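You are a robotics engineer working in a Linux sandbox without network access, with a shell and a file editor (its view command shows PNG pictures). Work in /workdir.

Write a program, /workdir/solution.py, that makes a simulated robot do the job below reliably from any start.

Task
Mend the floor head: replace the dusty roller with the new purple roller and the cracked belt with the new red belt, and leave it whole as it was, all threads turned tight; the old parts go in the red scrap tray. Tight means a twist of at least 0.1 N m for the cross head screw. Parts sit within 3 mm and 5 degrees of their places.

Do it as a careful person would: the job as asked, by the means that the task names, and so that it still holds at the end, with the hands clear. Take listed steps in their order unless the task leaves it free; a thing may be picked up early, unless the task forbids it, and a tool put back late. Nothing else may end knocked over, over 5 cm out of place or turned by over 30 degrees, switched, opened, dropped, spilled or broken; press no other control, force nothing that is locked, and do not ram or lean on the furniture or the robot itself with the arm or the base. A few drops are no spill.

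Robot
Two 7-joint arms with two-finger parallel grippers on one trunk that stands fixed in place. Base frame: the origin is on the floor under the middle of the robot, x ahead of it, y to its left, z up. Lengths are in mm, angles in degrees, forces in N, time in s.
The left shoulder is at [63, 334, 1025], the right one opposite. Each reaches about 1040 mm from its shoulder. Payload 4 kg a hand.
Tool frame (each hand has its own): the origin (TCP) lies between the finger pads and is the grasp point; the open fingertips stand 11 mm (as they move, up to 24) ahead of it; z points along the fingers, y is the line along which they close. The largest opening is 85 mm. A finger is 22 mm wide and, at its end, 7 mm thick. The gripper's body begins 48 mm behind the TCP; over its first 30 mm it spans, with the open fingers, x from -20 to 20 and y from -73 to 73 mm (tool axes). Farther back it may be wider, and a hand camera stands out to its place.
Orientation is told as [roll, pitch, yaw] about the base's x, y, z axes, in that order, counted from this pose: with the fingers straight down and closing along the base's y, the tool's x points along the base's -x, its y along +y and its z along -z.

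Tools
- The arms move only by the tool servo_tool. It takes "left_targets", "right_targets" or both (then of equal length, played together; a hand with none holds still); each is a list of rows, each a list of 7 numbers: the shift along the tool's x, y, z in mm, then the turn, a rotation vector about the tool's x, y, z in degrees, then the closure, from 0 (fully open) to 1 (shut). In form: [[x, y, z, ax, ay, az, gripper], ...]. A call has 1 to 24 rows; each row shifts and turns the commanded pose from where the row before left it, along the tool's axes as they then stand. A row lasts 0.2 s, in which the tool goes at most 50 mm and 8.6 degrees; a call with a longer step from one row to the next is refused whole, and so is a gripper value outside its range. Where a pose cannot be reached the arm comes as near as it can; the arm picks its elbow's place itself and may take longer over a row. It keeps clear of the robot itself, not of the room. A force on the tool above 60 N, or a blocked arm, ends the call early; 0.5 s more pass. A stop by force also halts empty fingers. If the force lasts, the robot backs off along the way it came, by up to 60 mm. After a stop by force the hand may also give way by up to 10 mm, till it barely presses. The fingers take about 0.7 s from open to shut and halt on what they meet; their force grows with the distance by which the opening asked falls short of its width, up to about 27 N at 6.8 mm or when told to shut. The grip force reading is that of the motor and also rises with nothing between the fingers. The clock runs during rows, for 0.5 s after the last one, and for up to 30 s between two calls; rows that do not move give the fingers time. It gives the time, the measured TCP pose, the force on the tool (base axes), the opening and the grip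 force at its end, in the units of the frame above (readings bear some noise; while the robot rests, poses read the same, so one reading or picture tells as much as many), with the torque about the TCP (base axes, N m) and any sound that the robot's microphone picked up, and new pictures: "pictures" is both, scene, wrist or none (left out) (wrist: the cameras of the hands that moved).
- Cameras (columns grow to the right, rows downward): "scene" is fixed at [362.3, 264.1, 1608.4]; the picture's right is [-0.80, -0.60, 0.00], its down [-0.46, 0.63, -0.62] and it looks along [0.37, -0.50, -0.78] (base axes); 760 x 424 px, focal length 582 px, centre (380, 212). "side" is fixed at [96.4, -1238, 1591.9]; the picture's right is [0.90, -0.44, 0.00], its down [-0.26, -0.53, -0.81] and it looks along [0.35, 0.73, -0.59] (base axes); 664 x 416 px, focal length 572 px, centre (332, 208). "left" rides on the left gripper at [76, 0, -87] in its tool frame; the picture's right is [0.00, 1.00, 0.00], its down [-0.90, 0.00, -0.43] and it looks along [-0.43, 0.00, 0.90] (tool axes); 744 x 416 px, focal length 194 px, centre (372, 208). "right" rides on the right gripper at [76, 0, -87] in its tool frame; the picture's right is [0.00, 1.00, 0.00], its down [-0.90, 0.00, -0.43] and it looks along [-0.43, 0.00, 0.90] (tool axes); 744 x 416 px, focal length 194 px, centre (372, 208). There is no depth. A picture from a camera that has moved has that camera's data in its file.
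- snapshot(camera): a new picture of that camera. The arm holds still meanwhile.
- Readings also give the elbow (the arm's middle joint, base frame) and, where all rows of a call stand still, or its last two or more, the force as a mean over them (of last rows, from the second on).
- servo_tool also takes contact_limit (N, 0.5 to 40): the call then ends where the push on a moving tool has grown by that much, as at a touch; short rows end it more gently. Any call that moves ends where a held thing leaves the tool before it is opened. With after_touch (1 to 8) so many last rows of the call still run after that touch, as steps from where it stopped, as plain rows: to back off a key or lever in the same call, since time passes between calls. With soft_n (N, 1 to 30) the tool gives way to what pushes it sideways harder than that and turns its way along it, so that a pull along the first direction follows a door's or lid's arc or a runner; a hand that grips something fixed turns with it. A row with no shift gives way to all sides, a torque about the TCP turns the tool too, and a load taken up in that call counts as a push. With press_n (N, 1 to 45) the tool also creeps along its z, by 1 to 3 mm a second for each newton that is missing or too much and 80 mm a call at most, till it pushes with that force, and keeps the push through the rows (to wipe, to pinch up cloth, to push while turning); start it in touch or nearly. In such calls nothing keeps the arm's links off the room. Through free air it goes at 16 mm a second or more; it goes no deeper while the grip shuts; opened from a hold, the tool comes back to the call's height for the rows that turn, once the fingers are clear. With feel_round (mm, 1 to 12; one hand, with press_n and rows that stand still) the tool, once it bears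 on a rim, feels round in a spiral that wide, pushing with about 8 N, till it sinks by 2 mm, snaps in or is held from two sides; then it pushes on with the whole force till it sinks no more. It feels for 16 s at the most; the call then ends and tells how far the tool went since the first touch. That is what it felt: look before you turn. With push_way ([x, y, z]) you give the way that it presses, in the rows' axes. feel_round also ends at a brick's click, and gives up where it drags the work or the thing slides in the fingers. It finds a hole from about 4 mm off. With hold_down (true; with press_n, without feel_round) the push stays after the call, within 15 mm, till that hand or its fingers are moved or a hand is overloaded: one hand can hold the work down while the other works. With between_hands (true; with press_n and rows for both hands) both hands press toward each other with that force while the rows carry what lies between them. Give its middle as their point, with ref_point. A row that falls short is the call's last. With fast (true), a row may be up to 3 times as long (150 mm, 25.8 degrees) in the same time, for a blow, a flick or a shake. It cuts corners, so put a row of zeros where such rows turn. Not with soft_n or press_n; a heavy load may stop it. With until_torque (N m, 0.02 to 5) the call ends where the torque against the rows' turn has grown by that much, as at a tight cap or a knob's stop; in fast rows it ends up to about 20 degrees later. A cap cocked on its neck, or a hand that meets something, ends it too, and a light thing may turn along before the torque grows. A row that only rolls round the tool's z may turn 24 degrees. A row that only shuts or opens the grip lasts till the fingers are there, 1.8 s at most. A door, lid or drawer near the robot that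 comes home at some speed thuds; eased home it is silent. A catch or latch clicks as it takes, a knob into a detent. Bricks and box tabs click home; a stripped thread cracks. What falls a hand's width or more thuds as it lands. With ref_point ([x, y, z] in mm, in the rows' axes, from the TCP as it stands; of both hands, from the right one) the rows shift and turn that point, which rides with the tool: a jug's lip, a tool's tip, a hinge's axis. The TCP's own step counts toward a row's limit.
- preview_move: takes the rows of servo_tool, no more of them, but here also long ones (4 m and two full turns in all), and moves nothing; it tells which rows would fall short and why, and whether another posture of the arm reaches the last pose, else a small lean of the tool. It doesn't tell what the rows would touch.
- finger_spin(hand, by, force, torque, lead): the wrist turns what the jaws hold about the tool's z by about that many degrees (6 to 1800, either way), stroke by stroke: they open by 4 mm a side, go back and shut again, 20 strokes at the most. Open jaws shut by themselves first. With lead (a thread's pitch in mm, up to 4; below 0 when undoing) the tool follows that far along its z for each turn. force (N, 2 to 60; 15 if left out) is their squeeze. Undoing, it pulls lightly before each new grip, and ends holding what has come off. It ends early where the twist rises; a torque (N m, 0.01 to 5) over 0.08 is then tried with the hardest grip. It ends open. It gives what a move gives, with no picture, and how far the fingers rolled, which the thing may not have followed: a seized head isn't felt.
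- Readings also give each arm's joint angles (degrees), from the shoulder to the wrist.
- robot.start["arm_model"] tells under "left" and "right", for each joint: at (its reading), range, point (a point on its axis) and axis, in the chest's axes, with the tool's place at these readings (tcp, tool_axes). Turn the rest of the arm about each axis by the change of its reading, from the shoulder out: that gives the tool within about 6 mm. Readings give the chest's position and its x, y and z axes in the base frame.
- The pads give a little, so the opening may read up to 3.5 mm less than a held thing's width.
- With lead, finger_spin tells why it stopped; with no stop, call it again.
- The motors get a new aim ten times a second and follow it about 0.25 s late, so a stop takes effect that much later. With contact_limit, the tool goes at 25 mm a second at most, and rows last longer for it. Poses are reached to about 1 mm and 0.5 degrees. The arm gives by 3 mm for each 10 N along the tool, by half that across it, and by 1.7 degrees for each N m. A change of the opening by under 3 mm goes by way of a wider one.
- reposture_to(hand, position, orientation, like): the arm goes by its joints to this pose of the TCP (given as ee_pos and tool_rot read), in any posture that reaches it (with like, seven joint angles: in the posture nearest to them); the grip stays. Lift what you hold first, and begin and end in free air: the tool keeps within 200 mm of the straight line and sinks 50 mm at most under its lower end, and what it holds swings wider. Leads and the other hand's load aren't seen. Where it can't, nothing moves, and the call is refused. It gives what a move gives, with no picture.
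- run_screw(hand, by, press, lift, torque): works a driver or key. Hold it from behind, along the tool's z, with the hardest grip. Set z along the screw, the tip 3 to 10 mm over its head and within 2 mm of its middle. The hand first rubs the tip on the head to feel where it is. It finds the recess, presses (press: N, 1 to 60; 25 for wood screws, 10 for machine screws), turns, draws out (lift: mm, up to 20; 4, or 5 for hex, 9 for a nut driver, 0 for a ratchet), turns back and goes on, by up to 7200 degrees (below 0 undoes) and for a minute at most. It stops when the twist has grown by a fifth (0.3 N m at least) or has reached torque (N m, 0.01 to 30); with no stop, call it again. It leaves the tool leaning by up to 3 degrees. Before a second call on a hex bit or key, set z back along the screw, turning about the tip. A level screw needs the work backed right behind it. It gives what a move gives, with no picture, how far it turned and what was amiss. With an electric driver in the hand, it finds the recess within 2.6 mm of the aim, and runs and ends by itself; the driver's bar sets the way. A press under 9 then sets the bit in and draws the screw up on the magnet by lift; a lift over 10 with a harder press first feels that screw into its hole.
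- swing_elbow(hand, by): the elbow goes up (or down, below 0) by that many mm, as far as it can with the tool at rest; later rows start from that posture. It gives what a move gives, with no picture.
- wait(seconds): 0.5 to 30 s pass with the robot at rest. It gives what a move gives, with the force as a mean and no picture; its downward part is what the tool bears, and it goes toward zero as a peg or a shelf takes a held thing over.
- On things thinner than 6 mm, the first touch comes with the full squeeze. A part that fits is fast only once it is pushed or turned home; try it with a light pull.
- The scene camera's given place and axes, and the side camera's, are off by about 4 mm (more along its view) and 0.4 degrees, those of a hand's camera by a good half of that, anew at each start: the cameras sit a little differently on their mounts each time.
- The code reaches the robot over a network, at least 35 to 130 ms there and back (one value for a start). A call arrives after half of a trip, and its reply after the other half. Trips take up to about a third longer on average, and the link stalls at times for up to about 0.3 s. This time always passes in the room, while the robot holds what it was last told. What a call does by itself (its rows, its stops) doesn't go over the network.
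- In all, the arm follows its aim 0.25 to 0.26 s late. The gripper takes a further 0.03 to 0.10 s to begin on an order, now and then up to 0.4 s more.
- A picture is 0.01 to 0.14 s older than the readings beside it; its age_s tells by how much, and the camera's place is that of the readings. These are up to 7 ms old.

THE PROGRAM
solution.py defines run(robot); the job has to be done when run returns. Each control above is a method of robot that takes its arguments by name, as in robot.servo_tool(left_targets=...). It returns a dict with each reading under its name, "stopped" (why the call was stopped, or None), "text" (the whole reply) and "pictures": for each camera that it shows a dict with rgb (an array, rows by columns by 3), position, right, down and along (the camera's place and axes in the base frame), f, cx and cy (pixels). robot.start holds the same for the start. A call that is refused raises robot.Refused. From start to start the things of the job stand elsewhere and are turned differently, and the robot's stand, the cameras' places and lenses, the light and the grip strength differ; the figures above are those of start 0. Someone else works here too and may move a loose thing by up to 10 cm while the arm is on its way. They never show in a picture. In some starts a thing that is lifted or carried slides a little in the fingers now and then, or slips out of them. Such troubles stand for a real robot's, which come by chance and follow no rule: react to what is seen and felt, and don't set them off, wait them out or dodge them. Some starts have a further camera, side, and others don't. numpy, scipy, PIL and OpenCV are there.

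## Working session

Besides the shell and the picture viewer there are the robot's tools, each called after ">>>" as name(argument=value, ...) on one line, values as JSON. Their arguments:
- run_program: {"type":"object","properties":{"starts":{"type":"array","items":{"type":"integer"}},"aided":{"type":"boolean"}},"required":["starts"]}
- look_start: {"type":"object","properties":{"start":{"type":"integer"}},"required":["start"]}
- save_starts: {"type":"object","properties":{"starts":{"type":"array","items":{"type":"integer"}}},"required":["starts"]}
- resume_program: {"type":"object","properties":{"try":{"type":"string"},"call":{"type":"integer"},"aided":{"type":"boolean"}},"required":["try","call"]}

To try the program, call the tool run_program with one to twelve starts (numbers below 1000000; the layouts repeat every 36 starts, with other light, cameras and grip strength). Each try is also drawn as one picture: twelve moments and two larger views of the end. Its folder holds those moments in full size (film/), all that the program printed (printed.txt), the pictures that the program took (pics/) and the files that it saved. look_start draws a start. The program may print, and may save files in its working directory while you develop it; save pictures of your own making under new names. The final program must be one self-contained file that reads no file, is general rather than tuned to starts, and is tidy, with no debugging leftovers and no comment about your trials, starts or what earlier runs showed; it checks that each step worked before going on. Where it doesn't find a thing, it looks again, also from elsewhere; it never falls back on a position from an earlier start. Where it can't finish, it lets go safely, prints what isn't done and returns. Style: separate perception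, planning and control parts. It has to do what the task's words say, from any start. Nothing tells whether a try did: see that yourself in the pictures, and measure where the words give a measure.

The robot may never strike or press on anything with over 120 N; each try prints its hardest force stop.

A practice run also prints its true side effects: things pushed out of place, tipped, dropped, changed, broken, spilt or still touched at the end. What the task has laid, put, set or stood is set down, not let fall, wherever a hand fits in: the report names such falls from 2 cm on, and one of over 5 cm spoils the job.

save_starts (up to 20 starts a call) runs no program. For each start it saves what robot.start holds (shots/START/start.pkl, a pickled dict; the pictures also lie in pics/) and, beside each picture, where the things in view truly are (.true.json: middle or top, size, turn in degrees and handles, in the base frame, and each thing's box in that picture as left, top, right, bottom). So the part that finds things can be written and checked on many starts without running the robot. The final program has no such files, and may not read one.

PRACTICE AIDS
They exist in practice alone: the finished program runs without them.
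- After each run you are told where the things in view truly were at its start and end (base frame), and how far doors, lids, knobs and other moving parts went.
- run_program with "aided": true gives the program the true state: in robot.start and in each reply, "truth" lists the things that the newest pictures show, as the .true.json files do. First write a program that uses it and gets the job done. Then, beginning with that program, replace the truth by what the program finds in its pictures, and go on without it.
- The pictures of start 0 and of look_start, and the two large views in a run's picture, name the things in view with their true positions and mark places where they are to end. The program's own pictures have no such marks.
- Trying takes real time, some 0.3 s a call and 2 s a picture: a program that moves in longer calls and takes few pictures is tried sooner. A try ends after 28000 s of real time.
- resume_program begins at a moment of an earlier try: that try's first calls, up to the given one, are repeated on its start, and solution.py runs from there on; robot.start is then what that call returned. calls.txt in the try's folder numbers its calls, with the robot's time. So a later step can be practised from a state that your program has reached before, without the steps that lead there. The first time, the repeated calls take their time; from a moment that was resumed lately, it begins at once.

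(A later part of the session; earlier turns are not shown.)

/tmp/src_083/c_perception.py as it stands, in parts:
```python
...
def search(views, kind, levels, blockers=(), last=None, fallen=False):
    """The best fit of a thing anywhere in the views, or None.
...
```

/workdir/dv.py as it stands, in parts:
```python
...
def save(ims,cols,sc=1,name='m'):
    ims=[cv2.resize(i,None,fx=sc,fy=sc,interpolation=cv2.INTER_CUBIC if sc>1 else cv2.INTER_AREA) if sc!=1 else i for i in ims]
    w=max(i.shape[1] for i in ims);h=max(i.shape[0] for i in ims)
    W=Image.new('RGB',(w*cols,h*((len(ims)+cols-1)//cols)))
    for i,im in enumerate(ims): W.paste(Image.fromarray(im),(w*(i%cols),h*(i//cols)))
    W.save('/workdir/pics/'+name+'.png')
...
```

View /workdir/runs/083_start200/film.png

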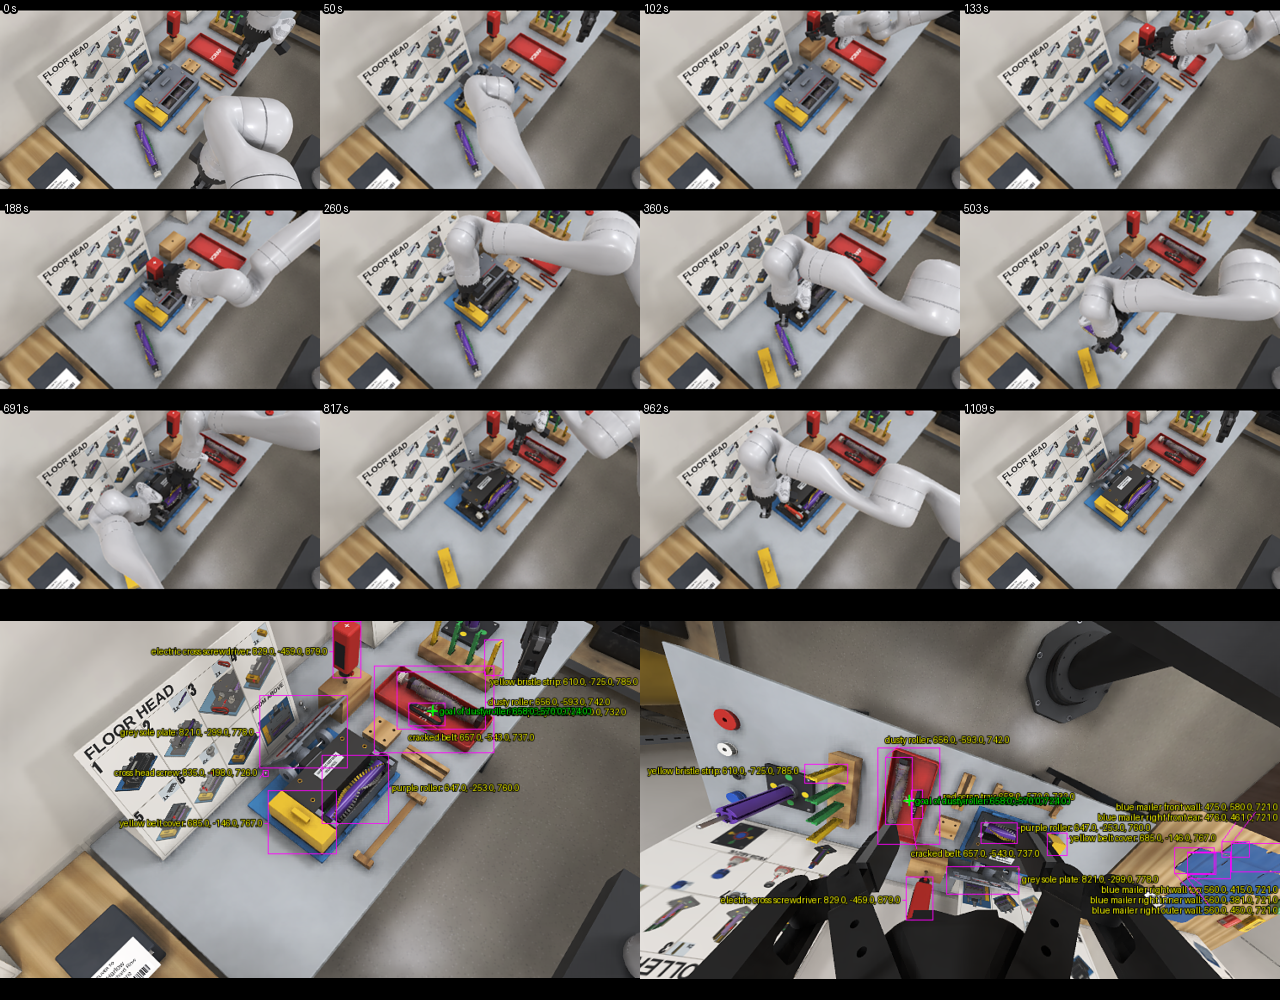

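```bash
cd /workdir && ls runs/083_start200 runs/083_start200/film; ls runs/083_start200/pics | grep png | tr '\n' ' '; sed -n '95,125p' runs/083_start200/calls.txt | cut -c1-260
```

```text
runs/083_start200:
calls.txt
film
film.png
pics
printed.txt
solution.py

runs/083_start200/film:
00_0s.png
01_50s.png
02_102s.png
03_133s.png
04_188s.png
05_260s.png
06_360s.png
07_503s.png
08_691s.png
09_817s.png
10_962s.png
11_1109s.png
000_left.png 000_right.png 000_scene.png 000_side.png 005_right.png 007_right.png 009_right.png 012_right.png 014_right.png 017_right.png 019_right.png 022_right.png 028_left.png 030_left.png 033_left.png 035_left.png 040_right.png 042_right.png 045_right.png 047_right.png 050_right.png 052_right.png 057_right.png 067_right.png 081_right.png 094_right.png 107_right.png 120_right.png 134_right.png 137_right.png 141_right.png 155_right.png 157_right.png 161_right.png 171_right.png 173_right.png 182_right.png 184_right.png 186_right.png 188_right.png 191_right.png 205_right.png 214_right.png 216_right.png 218_right.png 220_right.png 222_right.png 244_right.png 252_right.png 254_right.png 259_right.png 265_right.png 267_right.png 269_right.png 271_right.png 281_right.png 283_right.png 287_right.png 294_right.png 297_right.png 299_right.png 309_right.png 311_right.png 315_right.png 322_right.png 331_right.png 333_right.png 336_right.png 338_right.png 340_right.png 342_right.png 344_right.png 354_right.png 356_right.png 387_right.png 389_right.png 391_right.png 394_right.png 412_right.png 414_right.png 416_right.png 418_right.png 428_right.png 430_right.png 434_right.png 440_right.png 465_right.png 467_right.png 469_right.png 471_right.png 476_right.png 485_right.png 502_right.png 523_left.png 538_right.png 540_right.png 542_right.png 544_right.png 548_right.png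 555_right.png 575_right.png 577_right.png 579_right.png 581_right.png 583_right.png 585_right.png 587_right.png 589_right.png 591_right.png 593_right.png 595_right.png 600_right.png 602_right.png 607_right.png 609_right.png 615_right.png 617_right.png 622_right.png 624_right.png 629_right.png 631_right.png 636_right.png 638_right.png 95 190.2 s servo_tool
96 192.0 s servo_tool
97 193.8 s servo_tool
98 193.9 s snapshot
99 198.9 s servo_tool
100 200.3 s servo_tool
101 201.7 s servo_tool
102 203.3 s servo_tool
103 204.8 s servo_tool
104 208.4 s servo_tool
105 209.6 s servo_tool
106 211.8 s servo_tool
107 215.6 s servo_tool
108 218.6 s servo_tool
109 219.5 s servo_tool
110 219.6 s snapshot
111 221.2 s servo_tool
112 221.3 s snapshot
113 221.7 s preview_move
114 223.3 s servo_tool
115 226.1 s servo_tool
116 226.2 s snapshot
117 228.3 s servo_tool
118 229.9 s servo_tool
119 231.9 s servo_tool
120 233.2 s servo_tool
121 235.0 s servo_tool
122 239.4 s servo_tool
123 240.9 s servo_tool
124 241.9 s servo_tool
125 243.7 s servo_tool
```

```bash
cd /workdir && python - <<'EOF'
from PIL import Image, ImageDraw
import json
d='runs/083_start200/pics/'
ns=[294,297,299,309,311,315,322,331,333,336,338,340,342,344,354,356,387,389]
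W,H=496,277
im=Image.new('RGB',(W*3,H*6))
for i,n in enumerate(ns):
    p=Image.open(d+f'{n}_right.png').resize((W,H)); ImageDraw.Draw(p).text((5,5),str(n),fill='yellow'); im.paste(p,(i%3*W,i//3*H))
im.save('/tmp/m.png')
print(open(d+'294_right.json').read()[:500])
EOF
awk '$1>=240 && $1<=370' runs/083_start200/calls.txt | awk '{printf "%s:%s:%s ", $1,$2,substr($4,1,4)}'
```

```text
{"position": [666.2, -97.0, 888.9], "right": [0.0041, -0.9945, -0.1053], "down": [-0.8961, -0.0504, 0.4411], "along": [-0.444, 0.0925, -0.8913], "f": 193.9, "cx": 372.0, "cy": 208.0, "age_s": 0.024}
240:460.0:serv 241:464.8:serv 242:466.0:serv 243:466.1:snap 244:467.7:serv 245:467.8:snap 246:469.4:prev 247:470.6:serv 248:475.6:serv 249:475.7:snap 250:477.9:serv 251:479.5:serv 252:481.4:serv 253:482.6:serv 254:486.0:serv 255:486.1:snap 256:492.0:serv 257:494.5:serv 258:494.6:snap 259:496.4:serv 260:496.5:snap 261:497.9:prev 262:503.3:serv 263:504.0:serv 264:507.6:serv 265:508.6:serv 266:510.4:serv 267:515.0:serv 268:516.2:serv 269:516.2:snap 270:518.0:serv 271:518.0:snap 272:519.8:prev 273:521.0:serv 274:525.9:serv 275:526.0:snap 276:528.2:serv 277:529.8:serv 278:531.7:serv 279:532.9:serv 280:536.3:serv 281:536.4:snap 282:542.2:serv 283:544.1:serv 284:545.6:wait 285:546.6:serv 286:549.6:serv 287:550.8:serv 288:553.8:serv 289:555.5:serv 290:555.6:snap 291:557.2:serv 292:557.3:snap 293:559.0:serv 294:559.0:snap 295:560.7:serv 296:560.7:snap 297:567.9:serv 298:568.0:snap 299:570.2:serv 300:570.3:snap 301:572.5:serv 302:572.6:snap 303:577.4:prev 304:578.5:serv 305:581.9:serv 306:583.9:serv 307:585.5:serv 308:587.5:serv 309:589.1:serv 310:592.5:serv 311:592.6:snap 312:596.0:serv 313:596.1:snap 314:598.3:serv 315:600.1:serv 316:601.7:serv 317:603.3:serv 318:605.9:serv 319:608.5:serv 320:611.3:serv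 321:613.4:serv 322:614.8:serv 323:616.6:serv 324:617.8:serv 325:619.2:serv 326:621.8:serv 327:622.6:serv 328:624.3:serv 329:627.3:serv 330:628.1:serv 331:629.9:serv 332:632.9:serv 333:633.7:serv 334:635.5:serv 335:638.7:serv 336:639.6:serv 337:641.3:wait 338:642.3:serv 339:645.5:serv 340:646.6:serv 341:649.4:serv 342:650.8:serv 343:650.9:snap 344:652.5:serv 345:652.6:snap 346:654.2:serv 347:654.3:snap 348:656.0:serv 349:656.0:snap 350:663.6:serv 351:666.8:serv 352:668.1:serv 353:672.1:serv 354:674.7:serv 355:677.1:serv 356:678.3:serv 357:682.8:serv 358:684.2:serv 359:686.6:serv 360:689.0:serv 361:690.2:serv 362:691.1:serv 363:693.1:serv 364:697.1:serv 365:700.5:serv 366:700.6:snap 367:702.7:serv 368:702.8:snap 369:707.0:serv 370:707.0:snap 
```

View /tmp/m.png

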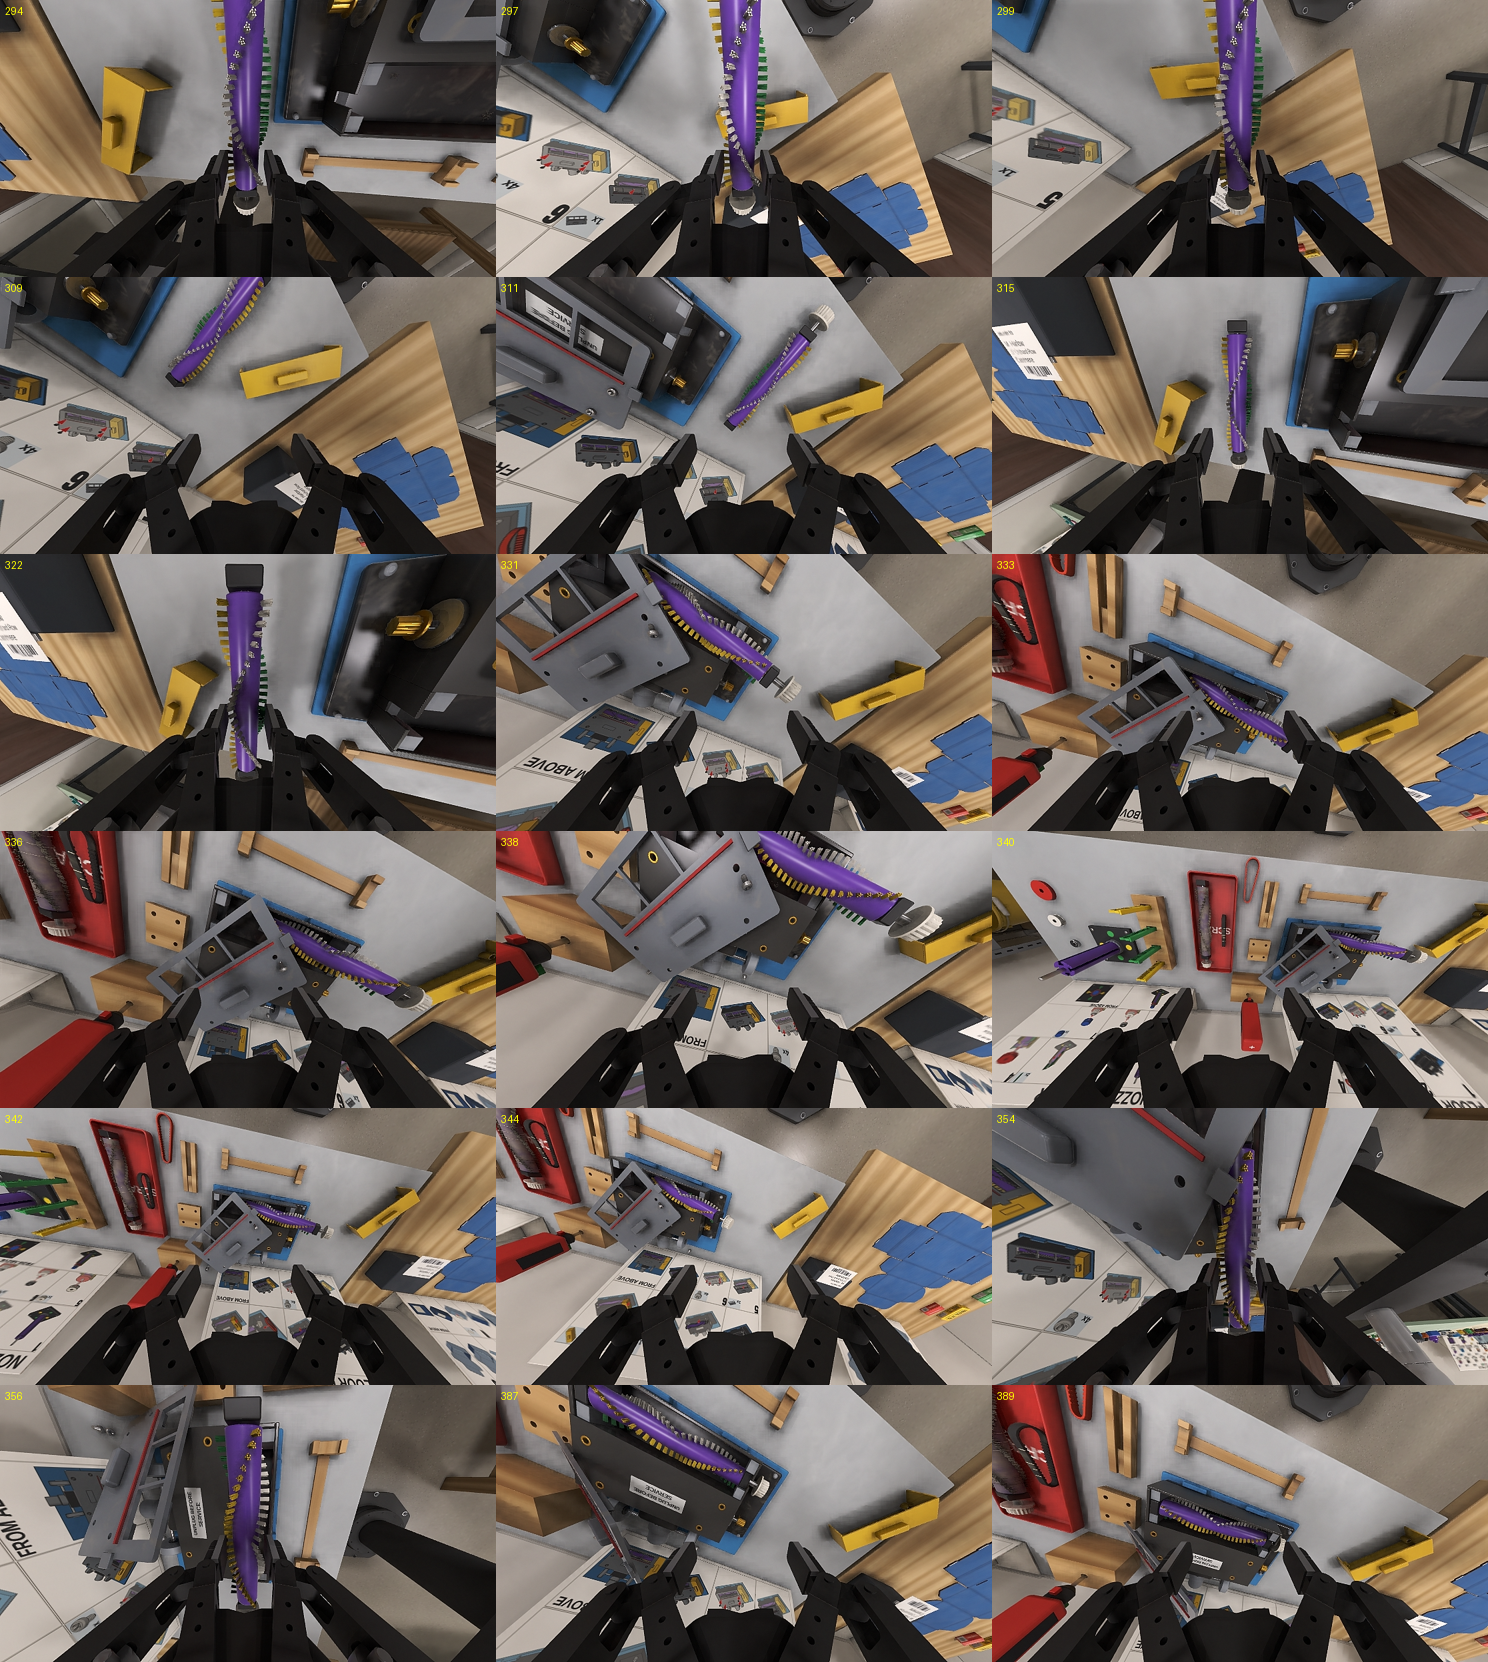

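```bash
cd /workdir && cp solution.py /tmp/solution_083.py && cat > solution.py <<'EOF'
def run(robot):
    s=robot.start
    open('probe.txt','w').write(s['text'])
    for c in ('scene','side','right'): robot.snapshot(camera=c)
EOF
grep -n "def route" -A42 src/d_planning.py; grep -n "PLATE_REST\|^PLATE_SEAT\|^ROLLER_SEAT\|^ROLLER_MIDDLE" src/b_shapes.py src/d_planning.py; cat runs/083_start200/pics/322_right.json
```

```text
136:    def route(self, side, start, goal, body):
137-        """Poses that lead up, across and down to a goal, no higher than the things on the way call for."""
138-        points, routes = skin(body, 25), []
139-        for height, detour in itertools.product(range(60, 340, 20), (False, True)):
140-            stops = [raised(side, end, self.table + height) for end in (start, goal)]
141-            if detour:
142-                _, y, z = (place(stops[0]) + place(stops[1])) / 2
143-                stops[1:1] = [shift(self.head[0, 3] - 70, y, z) @ attitude(end) for end in stops]
144-            tools = stops[:1] + [tool for a, b in zip(stops, stops[1:]) for tool in steps(a, b, 20, 10)]
145-            swept = np.concatenate([apply(tool, points) for tool in tools])
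146-            gaps = [distance(swept, solid) for solid in self.solids() + [self.backdrop()]]
147-            gaps = np.array([*gaps, swept[:, 2].min() - self.table - CLUTTER_HEIGHT])
148-            risk = np.maximum(12 - gaps, 0).sum() + 3 * np.maximum(5 - gaps, 0).sum()
149-            risk += 12 * max(overreach(side, tool) for tool in tools)
150-            routes.append((risk + height / 40 + detour / 4, stops + [goal]))
151-            if not risk:
152-                break
153-        return min(routes, key=lambda route: route[0])[1]
154-
155-    def vantage(self, point, body):
156-        """A clear pose of the right hand from which its camera looks down on a point."""
157-        points, (ahead, across, _) = skin(body, 25), point - SHOULDERS["right"]
158-        bearing = np.degrees(np.arctan2(across, ahead))
159-        for back, height in itertools.product(range(30, 300, 50), (230, 280, 330, 380)):
160-            tool = (shift(*point[:2], self.table + height) @ turn(z=bearing) @ shift(x=-back) @ turn(y=-back / 10)
161-                    @ turn(z=max(20 - bearing, 15)) @ DOWN @ shift(*-CAMERA_ON_HAND))
162-            if not overreach("right", tool) and self.clearance(apply(tool, points)) > 20:
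163-                break
164-        return tool
165-
166-    def allows(self, tool, opening):
167-        """Whether the right hand can be at a pose without overreaching or sinking into the table."""
168-        lowest = min(corners(solid)[:, 2].min() for solid in moved(hand_boxes(opening), tool))
169-        return not overreach("right", tool) and tool[2, 2] < -0.2 and lowest > self.table - 10
170-
171-    def ranked(self, kind, pose, grasps):
172-        """The grasps in reach of the right hand, the clearest and cheapest first."""
173-        def worth(grasp):
174-            tool = pose @ grasp.tool
175-            points = approach(tool, grasp.opening)
176-            gap = self.clearance(points, kind)
177-            room = self.room_at(points[points[:, 2] < self.table + CLUTTER_HEIGHT]).min(initial=4)
178-            repeats = sum(np.exp(-np.hypot(*apart(tool, failed @ turn(z=flip))) / 25)
src/b_shapes.py:75:PLATE_SEAT = shift(30.5, -3, 0)
src/b_shapes.py:76:PLATE_REST = shift(66, -18, 6) @ PLATE_SEAT @ turn(y=-1)
src/b_shapes.py:78:ROLLER_SEAT = shift(-38, 2.2, -20)
src/b_shapes.py:86:ROLLER_MIDDLE = np.array([0.0, 13.0, 0.0])
src/d_planning.py:232:        pose, plate = self.pose(BELT), moved(PLATE.solids, self.head @ PLATE_REST)[0]
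{"position": [711.8, -74.4, 883.9], "right": [-0.0143, -0.9608, -0.2772], "down": [-0.8981, -0.1095, 0.426], "along": [-0.4396, 0.255, -0.8612], "f": 193.9, "cx": 372.0, "cy": 208.0, "age_s": 0.035}
```

>>> resume_program(try="083_start200", call=282)

```text
start 200: the program ran to its end; ended at 542 s after 3 calls; force stops 0; side effects: fh roll is still touched; picture: runs/084_start200/film.png
truly, at the start (base frame, mm): purple roller middle [604.0, -30.0, 738.0], turned -28.0 degrees; red belt middle [539.0, -486.0, 724.0], turned 148.0 degrees; yellow belt cover middle [685.0, -146.0, 767.0], turned -90.0 degrees; grey sole plate middle [685.0, -263.0, 786.0], turned -90.0 degrees; cross head screw middle [693.0, -188.0, 781.0], turned -90.0 degrees; cross head screw middle [693.0, -354.0, 781.0], turned -90.0 degrees; cross head screw middle [741.0, -205.0, 781.0], turned -90.0 degrees; cross head screw middle [741.0, -340.0, 781.0], turned -90.0 degrees; dusty roller middle [647.0, -253.0, 760.0], turned -90.0 degrees; scrap top [658.0, -570.0, 724.0], turned -90.0 degrees; electric cross screwdriver middle [829.0, -460.0, 879.0], turned -90.0 degrees; red scrap tray middle [658.0, -570.0, 732.0], turned -90.0 degrees; electric cross screwdriver shaft middle [828.0, -460.0, 775.0], turned to 0.0 degrees (shut 0.0, open 360.0); yellow bristle strip middle [610.0, -725.0, 785.0], turned -90.0 degrees; green bristle strip middle [660.0, -725.0, 785.0], turned -90.0 degrees
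truly, at the end (base frame, mm): purple roller middle [627.0, -154.0, 806.0], turned -36.0 degrees; red belt middle [539.0, -486.0, 724.0], turned 148.0 degrees; yellow belt cover middle [603.0, 68.0, 747.0], turned -120.0 degrees; grey sole plate middle [772.0, -303.0, 793.0], turned -67.0 degrees; cross head screw middle [757.0, -226.0, 794.0], turned -104.0 degrees; cross head screw middle [835.0, -198.0, 726.0], turned -158.0 degrees; dusty roller middle [656.0, -593.0, 742.0], turned 180.0 degrees; cracked belt middle [657.0, -543.0, 737.0], turned -90.0 degrees; scrap top [658.0, -570.0, 724.0], turned -90.0 degrees; leaflet middle [911.0, -132.0, 868.0], turned -89.0 degrees; blue mailer right front ear middle [476.0, 461.0, 721.0], turned to -0.0 degrees (shut 90.0, open 0.0); blue mailer right wall top middle [560.0, 415.0, 721.0], turned to 0.0 degrees (shut 90.0, open 0.0); blue mailer right inner wall middle [560.0, 381.0, 721.0], turned to 0.0 degrees (shut 90.0, open 0.0); blue mailer right outer wall middle [560.0, 450.0, 721.0], turned to -0.0 degrees (shut 90.0, open 0.0); electric cross screwdriver middle [829.0, -459.0, 879.0], turned -90.0 degrees; blue mailer front wall middle [475.0, 580.0, 721.0], turned to 0.0 degrees (shut 90.0, open 0.0)
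truly, parts that move: electric cross screwdriver shaft turns from 0 (shut) to 360 (open) degrees: 0 at the start, 0 to 11800.8 on the way, 11800.8 at the end; blue mailer right front ear turns from 90 (shut) to 0 (open) degrees: -0 at the start, -0 to -0 on the way, -0 at the end; blue mailer right wall top turns from 90 (shut) to 0 (open) degrees: 0 at the start, 0 to 0 on the way, 0 at the end; blue mailer right inner wall turns from 90 (shut) to 0 (open) degrees: 0 at the start, 0 to 0 on the way, 0 at the end; blue mailer right outer wall turns from 90 (shut) to 0 (open) degrees: -0 at the start, -0 to -0 on the way, -0 at the end; blue mailer front wall turns from 90 (shut) to 0 (open) degrees: 0 at the start, 0 to 0 on the way, 0 at the end
```

```bash
cd /workdir && grep -i "right\|row\|sound" runs/084_start200/probe.txt | cut -c1-200; ls runs/084_start200/pics; python - <<'EOF'
from PIL import Image
import glob
f=sorted(glob.glob('/workdir/runs/084_start200/pics/*.png'))
g=lambda k:[x for x in f if k in x][-1]
im=Image.new('RGB',(1500,900))
im.paste(Image.open(g('scene')).crop((200,60,560,360)).resize((600,500)),(0,0))
im.paste(Image.open(g('side')).resize((798,500)),(620,0))
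im.paste(Image.open(g('right')),(0,490))
im.paste(Image.open('/workdir/runs/083_start200/pics/322_right.png'),(750,490))
im.save('/tmp/m.png')
EOF
sed -n 60,135p src/d_planning.py
```

```text
right_ee_pos: [633.0, -161.1, 825.1]
right_tool_rot: [-4.5, -7.1, 123.3]
right_contact_force: [-11.8, 31.7, 6.0]
right_moment: [0.66, -0.14, 1.75]
right_gripper_width: 47.1
right_finger_force: 28.9
right_joint angles: [17.5, 49.7, 10.8, 72.6, -19.5, 58.3, -57.1]
right_elbow: [367.2, -240.0, 1296.7]
right joints allow a turn about the tool's z of: [130.0, -280.0]
325_scene.json
325_scene.png
326_side.json
326_side.png
327_right.json
327_right.png
    """Points of the hand on its way to a grasp."""
    return apply(tool, hand_sweep(opening))


class Bench:
    """What is known of the work place: the head, the things about it and the bare table."""

    def __init__(self, head):
        self.head = head
        self.table = head[2, 3] - HEAD_HEIGHT
        self.fixtures = moved(HEAD.solids, head)
        self.things = {}
        self.fallen = set()
        self.failed_grasps = []
        self.room = np.zeros(MAP_CELLS)
        self.depth = 155.0

    def note(self, kind, pose):
        self.things[kind.name] = kind, pose
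        if kind is BELT:
            self.depth = max(self.depth, (inv(self.head) @ pose)[0, 3] + BELT.solids[0].half[0])

    def forget(self, kind):
        del self.things[kind.name]
        self.fallen.discard(kind.name)

    def note_fall(self, kind, pose):
        self.note(kind, shift(z=self.table - pose[2, 3]) @ pose)
        self.fallen.add(kind.name)

    def pose(self, kind):
        return self.things.get(kind.name, (kind, None))[1]

    def map_table(self, views, middle, radius):
        """Note which cells of the table round a point are bare, and how far each is from the nearest that is not."""
        cells = np.moveaxis(np.indices(MAP_CELLS), 0, -1) * CELL + MAP_CORNER
        points = apply(self.head, np.dstack([cells, np.full(MAP_CELLS, -HEAD_HEIGHT)]))
        near, before = norm((points - middle)[..., :2], axis=2) < radius, self.room > 0
        bare = np.where(near, bare_table(views, points, self.fixtures, before), before)
        bare[0] = False
        self.room = CELL * (ndimage.distance_transform_edt(bare) - ndimage.distance_transform_edt(~bare))

    def room_at(self, points):
        cells = (apply(inv(self.head), points)[..., :2] - MAP_CORNER) / CELL
        return ndimage.map_coordinates(self.room, np.moveaxis(cells, -1, 0), order=1)

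    def solids(self, without=None):
        return self.fixtures + [solid for kind, pose in self.things.values() if kind is not without
                                for solid in moved(kind.solids, pose)]

    def screens(self, kind):
        """What may hide a thing; a fallen one may lie in the open head."""
        if kind.name in self.fallen:
            return moved(OPEN_HEAD_WALLS, self.head)
        return self.solids(kind)

    def beside_head(self):
        """The things that lie where others are laid aside."""
        return [kind for kind, pose in self.things.values() if (inv(self.head) @ pose)[1, 3] > 150]

    def in_channel(self, roller):
        """Whether a roller lies so deep in the head that no fingers fit beside it."""
        x, y, z = apply(inv(self.head @ ROLLER_SEAT) @ roller, ROLLER_MIDDLE) - ROLLER_MIDDLE
        return abs(x) < 12 and abs(y) < 30 and z < 16

    def in_tray(self, kind):
        spine = corners(kind.solids[0]) * (kind.solids[0].half > 20)
        return np.all(np.abs(apply(inv(self.pose(TRAY)) @ self.pose(kind), spine)) < (125, 45, 35))

    def backdrop(self):
        """The space behind the head and behind any place of the new belt, where leaflets lean, is kept out of."""
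        return box((0, 200), (-900, 900), (0, 330), self.head @ shift(self.depth, 0, -HEAD_HEIGHT) @ turn(y=14))

    def clearance(self, points, without=None):
        return min(distance(points, solid) for solid in self.solids(without) + [self.backdrop()])
```

View /tmp/m.png

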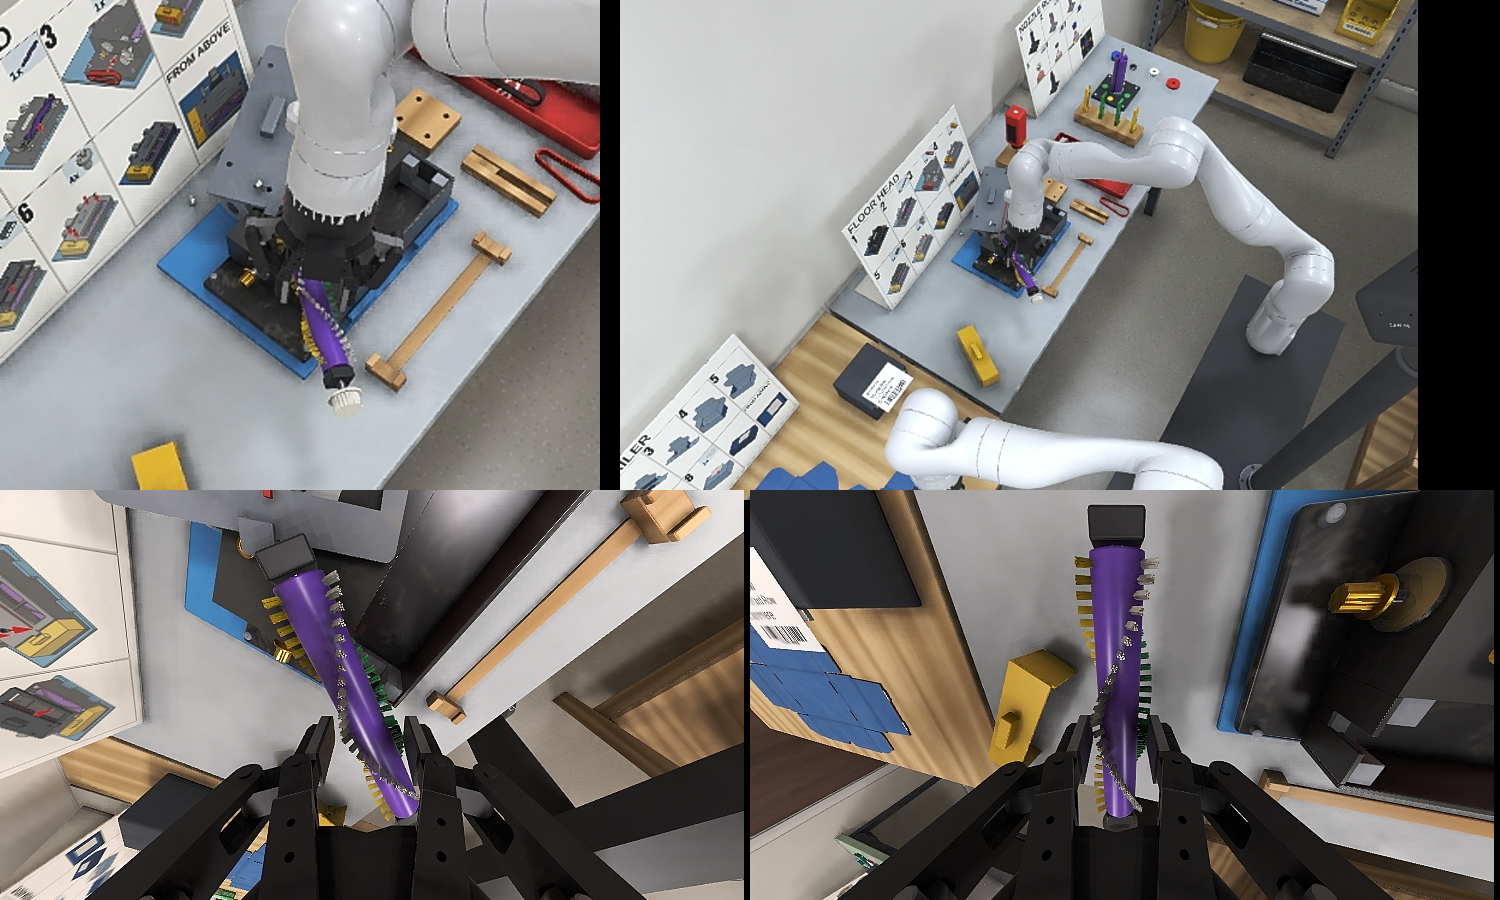

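>>> resume_program(try="083_start200", call=281)

```text
start 200: the program ran to its end; ended at 537 s after 3 calls; force stops 0; side effects: fh roll is still touched; picture: runs/085_start200/film.png
truly, at the start (base frame, mm): purple roller middle [604.0, -30.0, 738.0], turned -28.0 degrees; red belt middle [539.0, -486.0, 724.0], turned 148.0 degrees; yellow belt cover middle [685.0, -146.0, 767.0], turned -90.0 degrees; grey sole plate middle [685.0, -263.0, 786.0], turned -90.0 degrees; cross head screw middle [693.0, -188.0, 781.0], turned -90.0 degrees; cross head screw middle [693.0, -354.0, 781.0], turned -90.0 degrees; cross head screw middle [741.0, -205.0, 781.0], turned -90.0 degrees; cross head screw middle [741.0, -340.0, 781.0], turned -90.0 degrees; dusty roller middle [647.0, -253.0, 760.0], turned -90.0 degrees; scrap top [658.0, -570.0, 724.0], turned -90.0 degrees; electric cross screwdriver middle [829.0, -460.0, 879.0], turned -90.0 degrees; red scrap tray middle [658.0, -570.0, 732.0], turned -90.0 degrees; electric cross screwdriver shaft middle [828.0, -460.0, 775.0], turned to 0.0 degrees (shut 0.0, open 360.0); yellow bristle strip middle [610.0, -725.0, 785.0], turned -90.0 degrees; green bristle strip middle [660.0, -725.0, 785.0], turned -90.0 degrees
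truly, at the end (base frame, mm): purple roller middle [633.0, -43.0, 782.0], turned -1.0 degrees; red belt middle [539.0, -486.0, 724.0], turned 148.0 degrees; yellow belt cover middle [603.0, 68.0, 747.0], turned -120.0 degrees; grey sole plate middle [751.0, -280.0, 792.0], turned -90.0 degrees; dusty roller middle [656.0, -593.0, 742.0], turned 180.0 degrees; scrap top [658.0, -570.0, 724.0], turned -90.0 degrees; leaflet middle [907.0, -134.0, 868.0], turned -90.0 degrees; address label middle [713.0, 250.0, 795.0], turned -90.0 degrees; label feeder middle [761.0, 250.0, 757.0], turned -90.0 degrees; blue mailer right front ear middle [476.0, 461.0, 721.0], turned to -0.0 degrees (shut 90.0, open 0.0); blue mailer right wall top middle [560.0, 415.0, 721.0], turned to 0.0 degrees (shut 90.0, open 0.0); blue mailer right inner wall middle [560.0, 381.0, 721.0], turned to 0.0 degrees (shut 90.0, open 0.0); blue mailer right outer wall middle [560.0, 450.0, 721.0], turned to -0.0 degrees (shut 90.0, open 0.0); blue mailer front wall middle [475.0, 580.0, 721.0], turned to 0.0 degrees (shut 90.0, open 0.0); blue mailer right back ear middle [644.0, 461.0, 721.0], turned to 0.0 degrees (shut 90.0, open 0.0); blue mailer middle [560.0, 580.0, 721.0], turned -90.0 degrees
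truly, parts that move: electric cross screwdriver shaft turns from 0 (shut) to 360 (open) degrees: 0 at the start, 0 to 11800.8 on the way, 11800.8 at the end; blue mailer right front ear turns from 90 (shut) to 0 (open) degrees: -0 at the start, -0 to -0 on the way, -0 at the end; blue mailer right wall top turns from 90 (shut) to 0 (open) degrees: 0 at the start, 0 to 0 on the way, 0 at the end; blue mailer right inner wall turns from 90 (shut) to 0 (open) degrees: 0 at the start, 0 to 0 on the way, 0 at the end; blue mailer right outer wall turns from 90 (shut) to 0 (open) degrees: -0 at the start, -0 to -0 on the way, -0 at the end; blue mailer front wall turns from 90 (shut) to 0 (open) degrees: 0 at the start, 0 to 0 on the way, 0 at the end; blue mailer right back ear turns from 90 (shut) to 0 (open) degrees: 0 at the start, 0 to 0 on the way, 0 at the end
```

```bash
cd /workdir && grep -i "^right_ee\|^right_tool\|^right_grip\|^right_con\|^right_mom" runs/085_start200/probe.txt | cut -c1-200; python - <<'EOF'
from PIL import Image
import glob
f=sorted(glob.glob('/workdir/runs/085_start200/pics/*.png'))
g=lambda k:[x for x in f if k in x][-1]
im=Image.new('RGB',(1300,500))
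im.paste(Image.open(g('scene')).crop((220,210,477,424)).resize((600,500),Image.LANCZOS),(0,0))
im.paste(Image.open(g('side')).crop((220,170,416,310)).resize((700,500),Image.LANCZOS),(600,0))
im.save('/tmp/m.png')
EOF
grep -n "^ROLLER = " -A10 src/b_shapes.py; grep -n "^PLATE = " -A10 src/b_shapes.py; grep -n "def in_fingers" -A32 src/c_perception.py; grep -n "def fit_for_slots" -A8 src/d_planning.py;  grep -n "def unrolled" -A8 src/*.py; grep -n "def raised" -A8 src/d_planning.py; grep -n "def roller_grasps" -A14 src/d_planning.py
```

```text
121:ROLLER = Kind(
122-    "new roller", "purple",
123-    [Patch("purple", [apply(turn(x=90), rounded(12, 12, 12, (-84.6, 84.6)))])],
124-    [],
125-    [box((-17, 17), (-97, 123), (-17, 17))],
126-    [shift(z=20) @ turn(z=90)])
127-BELT = Kind(
128-    "new belt", "red",
129-    [Patch("red", belt_segments())],
130-    [],
131-    [box((-44, 44), (-4.5, 4.5), (-14, 14))],
96:PLATE = Kind(
97-    "sole plate", "red",
98-    [Patch("red", [corners(box((-42.4, -39.5), (-78.4, 90.6), (5.1, 7)))])],
99-    [box((-8.5, 8.5), (-23.5, 23.5), (0, 17.5))],
100-    [box((-99, 38), (-97, 113), (-6, 9)), box((-8, 8), (-23, 23), (0, 17))],
101-    [shift(z=HEAD_HEIGHT)])
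102-COVER = Kind(
103-    "belt cover", "yellow",
104-    [Patch("yellowish", [corners(solid) for solid in (
105-        COVER_HANDLE, box((-67.7, 67.7), (-20.3, 18.1), (0, 2.5)), box((-67.7, 67.7), (15.6, 18.1), (-40, 2.5)),
106-        box((-67.7, -65.2), (-21.3, 18.1), (-40, 2.5)), box((65.2, 67.7), (-21.3, 18.1), (-40, 2.5)))])],
321:def in_fingers(view, holder):
322-    """The fit of a held thing. It may have slid and swung between the pads; a pinched one may also sit askew."""
323-    kind, pads = holder.load.kind, holder.pose @ shift(z=FINGERTIP - 6)
324-    grip = inv(pads) @ holder.load_pose
325-    held = kind._replace(shape=[Patch(colour, [apply(grip, part) for part in parts]) for colour, parts in kind.shape],
326-                         screens=moved(kind.screens, grip))
327-    sideways = float(view.hand is holder and kind is not PLATE)
328-    deep, askew = 3 * (kind is not PLATE), 3 * holder.pinching
329-    starts = ((0, 0), (-30, 0), (-12, 0), (12, 0), (30, 0), (0, -20), (0, -8), (0, 8), (0, 20))
330-    fits = [fit([view], held, pads @ shift(x=slide) @ turn(y=swing), (6, sideways, deep, askew, 5, askew))
331-            for slide, swing in starts if kind is not PLATE or not slide]
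332-    best = max(fits, key=lambda found: merit(found) * (1.15 if found is fits[0] else 1))
333-    centred = shift(y=0 if holder.pinching else -(inv(pads) @ best.pose)[1, 3])
334-    if kind is ROLLER:
335-        grip = inv(best.pose) @ rolled([view], best.pose @ grip, flips=(0,))
336-    return best._replace(pose=best.pose @ centred @ grip)
337-
338-
339-def driver_in_fingers(view, last):
340-    """The held driver's pose, or None: its body tells how deep it sits in the fingers, its bit how it leans."""
341-    def refined(pose, depths):
342-        fits = (fit([view], DRIVER, pose @ shift(z=depth), (0.1, 0.5, 6, 0, 0, 0)) for depth in depths)
343-        return aimed_by_bit(view, max(fits, key=merit).pose)
344-
345-    for swing in (0, -4, 4, -8, 8, -12, 12, -16, 16):
346-        rough = refined(last @ turn(y=swing), (0, -6, 6, 12))
347-        if rough is not None:
348-            fine = refined(rough, (0,))
349-            return rough if fine is None else fine
350-    return None
351-
352-
353-def bare_table(views, points, blockers, before):
308:def fit_for_slots(grip):
309-    """Whether a roller is held square, near its middle and with its end blocks level."""
310-    return abs(unrolled(DOWN @ grip)[1]) < 10 and abs(grip[2, 1]) < 0.25 and abs(inv(grip)[1, 3] - ROLLER_HOLD) < 30
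311-
312-
313-def plate_grasps(_):
314-    """Across the handle, so deep that the fingertips feel the plate."""
315-    return [Grasp(shift(z=PLATE_HOLD - 2) @ turn(z=90) @ DOWN @ canted(cant), 32, 16, cant, cant)
316-            for cant in (0, 1.5, 3)]
src/d_planning.py:292:def unrolled(pose):
src/d_planning.py-293-    """A roller's pose without its roll, and how far its square end blocks are from level."""
src/d_planning.py-294-    roll = np.degrees(np.arctan2(-pose[2, 0], pose[2, 2]))
src/d_planning.py-295-    return pose @ turn(y=-roll), (roll + 45) % 90 - 45
src/d_planning.py-296-
src/d_planning.py-297-
src/d_planning.py-298-def roller_grasps(pose):
src/d_planning.py-299-    """Best round the roller's middle, leaning with its end blocks as far as the table allows."""
src/d_planning.py-300-    level, roll = unrolled(pose)
33:def raised(side, tool, level):
34-    """A tool pose, brought up to a level if it is lower."""
35-    return eased(side, shift(z=level - tool[2, 3]) @ tool) if tool[2, 3] < level else tool
36-
37-
38-def skin(boxes, spacing=14.0):
39-    """Points all over the faces of boxes."""
40-    points = []
41-    for solid in boxes:
298:def roller_grasps(pose):
299-    """Best round the roller's middle, leaning with its end blocks as far as the table allows."""
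300-    level, roll = unrolled(pose)
301-    square = np.clip(roll, -17, 17)
302-    leans = square, -17, -8, 0, 8, 17
303-    return [Grasp(inv(pose) @ level @ shift(y=ROLLER_HOLD + y) @ turn(y=lean) @ turn(x=pitch) @ turn(z=yaw) @ DOWN
304-                  @ shift(z=-18.5), 50, ROLLER_WIDTH, abs(lean - square) / 2 + abs(pitch) / 2 + abs(y) / 4 + yaw / 90)
305-            for y, lean, pitch, yaw in itertools.product((0, -45, 45), leans, (0, -25, 25), (90, 270))]
306-
307-
308-def fit_for_slots(grip):
309-    """Whether a roller is held square, near its middle and with its end blocks level."""
310-    return abs(unrolled(DOWN @ grip)[1]) < 10 and abs(grip[2, 1]) < 0.25 and abs(inv(grip)[1, 3] - ROLLER_HOLD) < 30
311-
312-
```

View /tmp/m.png

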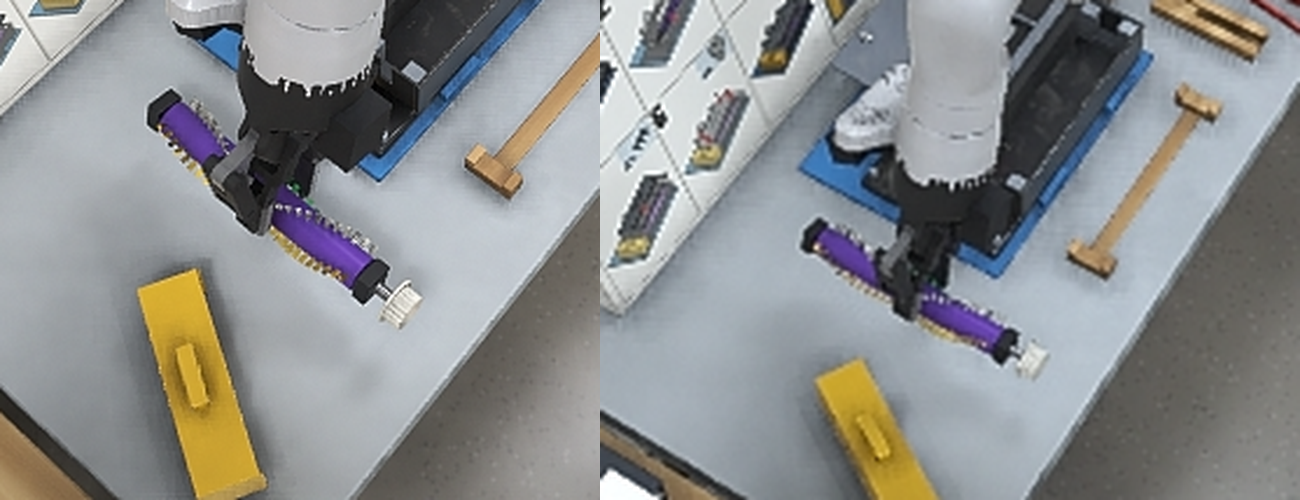

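```bash
cd /workdir && python - <<'EOF'
import glob,re
import numpy as np
rows=[]
for f in sorted(glob.glob('runs/0[67][0-9]_start*/log.txt')):
    if f[5:8] not in('067','072','077','078'): continue
    L=[l for l in open(f) if l.startswith('GAUGE new roller')]
    for i,l in enumerate(L):
        m=re.search(r' d \[(.*?)\] \[(.*?)\]',l); d=np.array(m.group(1).split(),float); r=np.array(m.group(2).split(),float)
        if abs(r[0])>3 or np.abs(d).max()>4: print(f[5:-8],i,len(L),d,r)
        rows.append(1)
print(len(rows))
EOF
grep -n "CLUTTER_HEIGHT =\|ROLLER_HOLD =" src/*; grep -n "def parking" -A28 src/d_planning.py
```

```text
072_start110 0 4 [ -0. -30.   1.] [ -3.  -75.    2.3]
072_start72 1 2 [-0.   2.1  2. ] [-3.5  3.5 -0.1]
88
src/d_planning.py:15:CLUTTER_HEIGHT = 22.0
src/d_planning.py:17:ROLLER_HOLD = 9.0
194:    def parking(self, kind, grip):
195-        """Poses on the bare table beside the head where the right hand can leave a thing, the best first."""
196-        def footprint(solid):
197-            return skin([Box(solid.pose, solid.half * (np.abs(solid.pose[2, :3]) < 0.7))], 10)
198-
199-        solids = self.solids(kind) + moved([BELT_WORKSPACE], self.head)
200-        taken = cKDTree(np.concatenate([footprint(solid) for solid in solids])[:, :2])
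201-        x, y = np.mgrid[-170:131:10, 180:421:10].reshape(2, -1)
202-        spots, places = apply(self.head, np.c_[x, y, np.full(len(x), -HEAD_HEIGHT)]), []
203-        liking = -np.abs(x + 40) / 10 - y / 10
204-        for yaw in range(-180, 180, 180 if kind is ROLLER else 15):
205-            pose = turn(z=heading(self.head) + yaw) @ rest_for(kind, grip)
206-            points = spots[:, None] + footprint(moved(kind.solids, pose)[0])
207-            room = np.minimum(self.room_at(points), 145 - apply(inv(self.head), points)[..., 0]).min(1)
208-            for i in np.flatnonzero(room > 3):
209-                gap = taken.query(points[i, :, :2], distance_upper_bound=60)[0].min()
210-                if gap > 14:
211-                    worth = min(room[i], 20) + min(gap, 50) - abs(yaw) / 15 + liking[i]
212-                    places.append((worth, shift(*spots[i]) @ pose))
213-        places.sort(key=lambda entry: -entry[0])
214-        hand, tried = apply(inv(grip), skin(hand_boxes(50))), []
215-        for _, pose in places:
216-            fresh = all(np.abs((pose - other) * [50, 50, 50, 1]).max() > 15 for other in tried)
217-            leaving, fetching = shift(20, 20, 100) @ pose @ inv(grip), shift(*apply(pose, (0, 0, 100))) @ DOWN
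218-            if fresh and not overreach("right", leaving) and not overreach("right", fetching):
219-                tried.append(pose)
220-                if self.clearance(apply(pose, hand), kind) > 8 and self.allows(pose @ inv(grip), 50):
221-                    yield pose
222-
```

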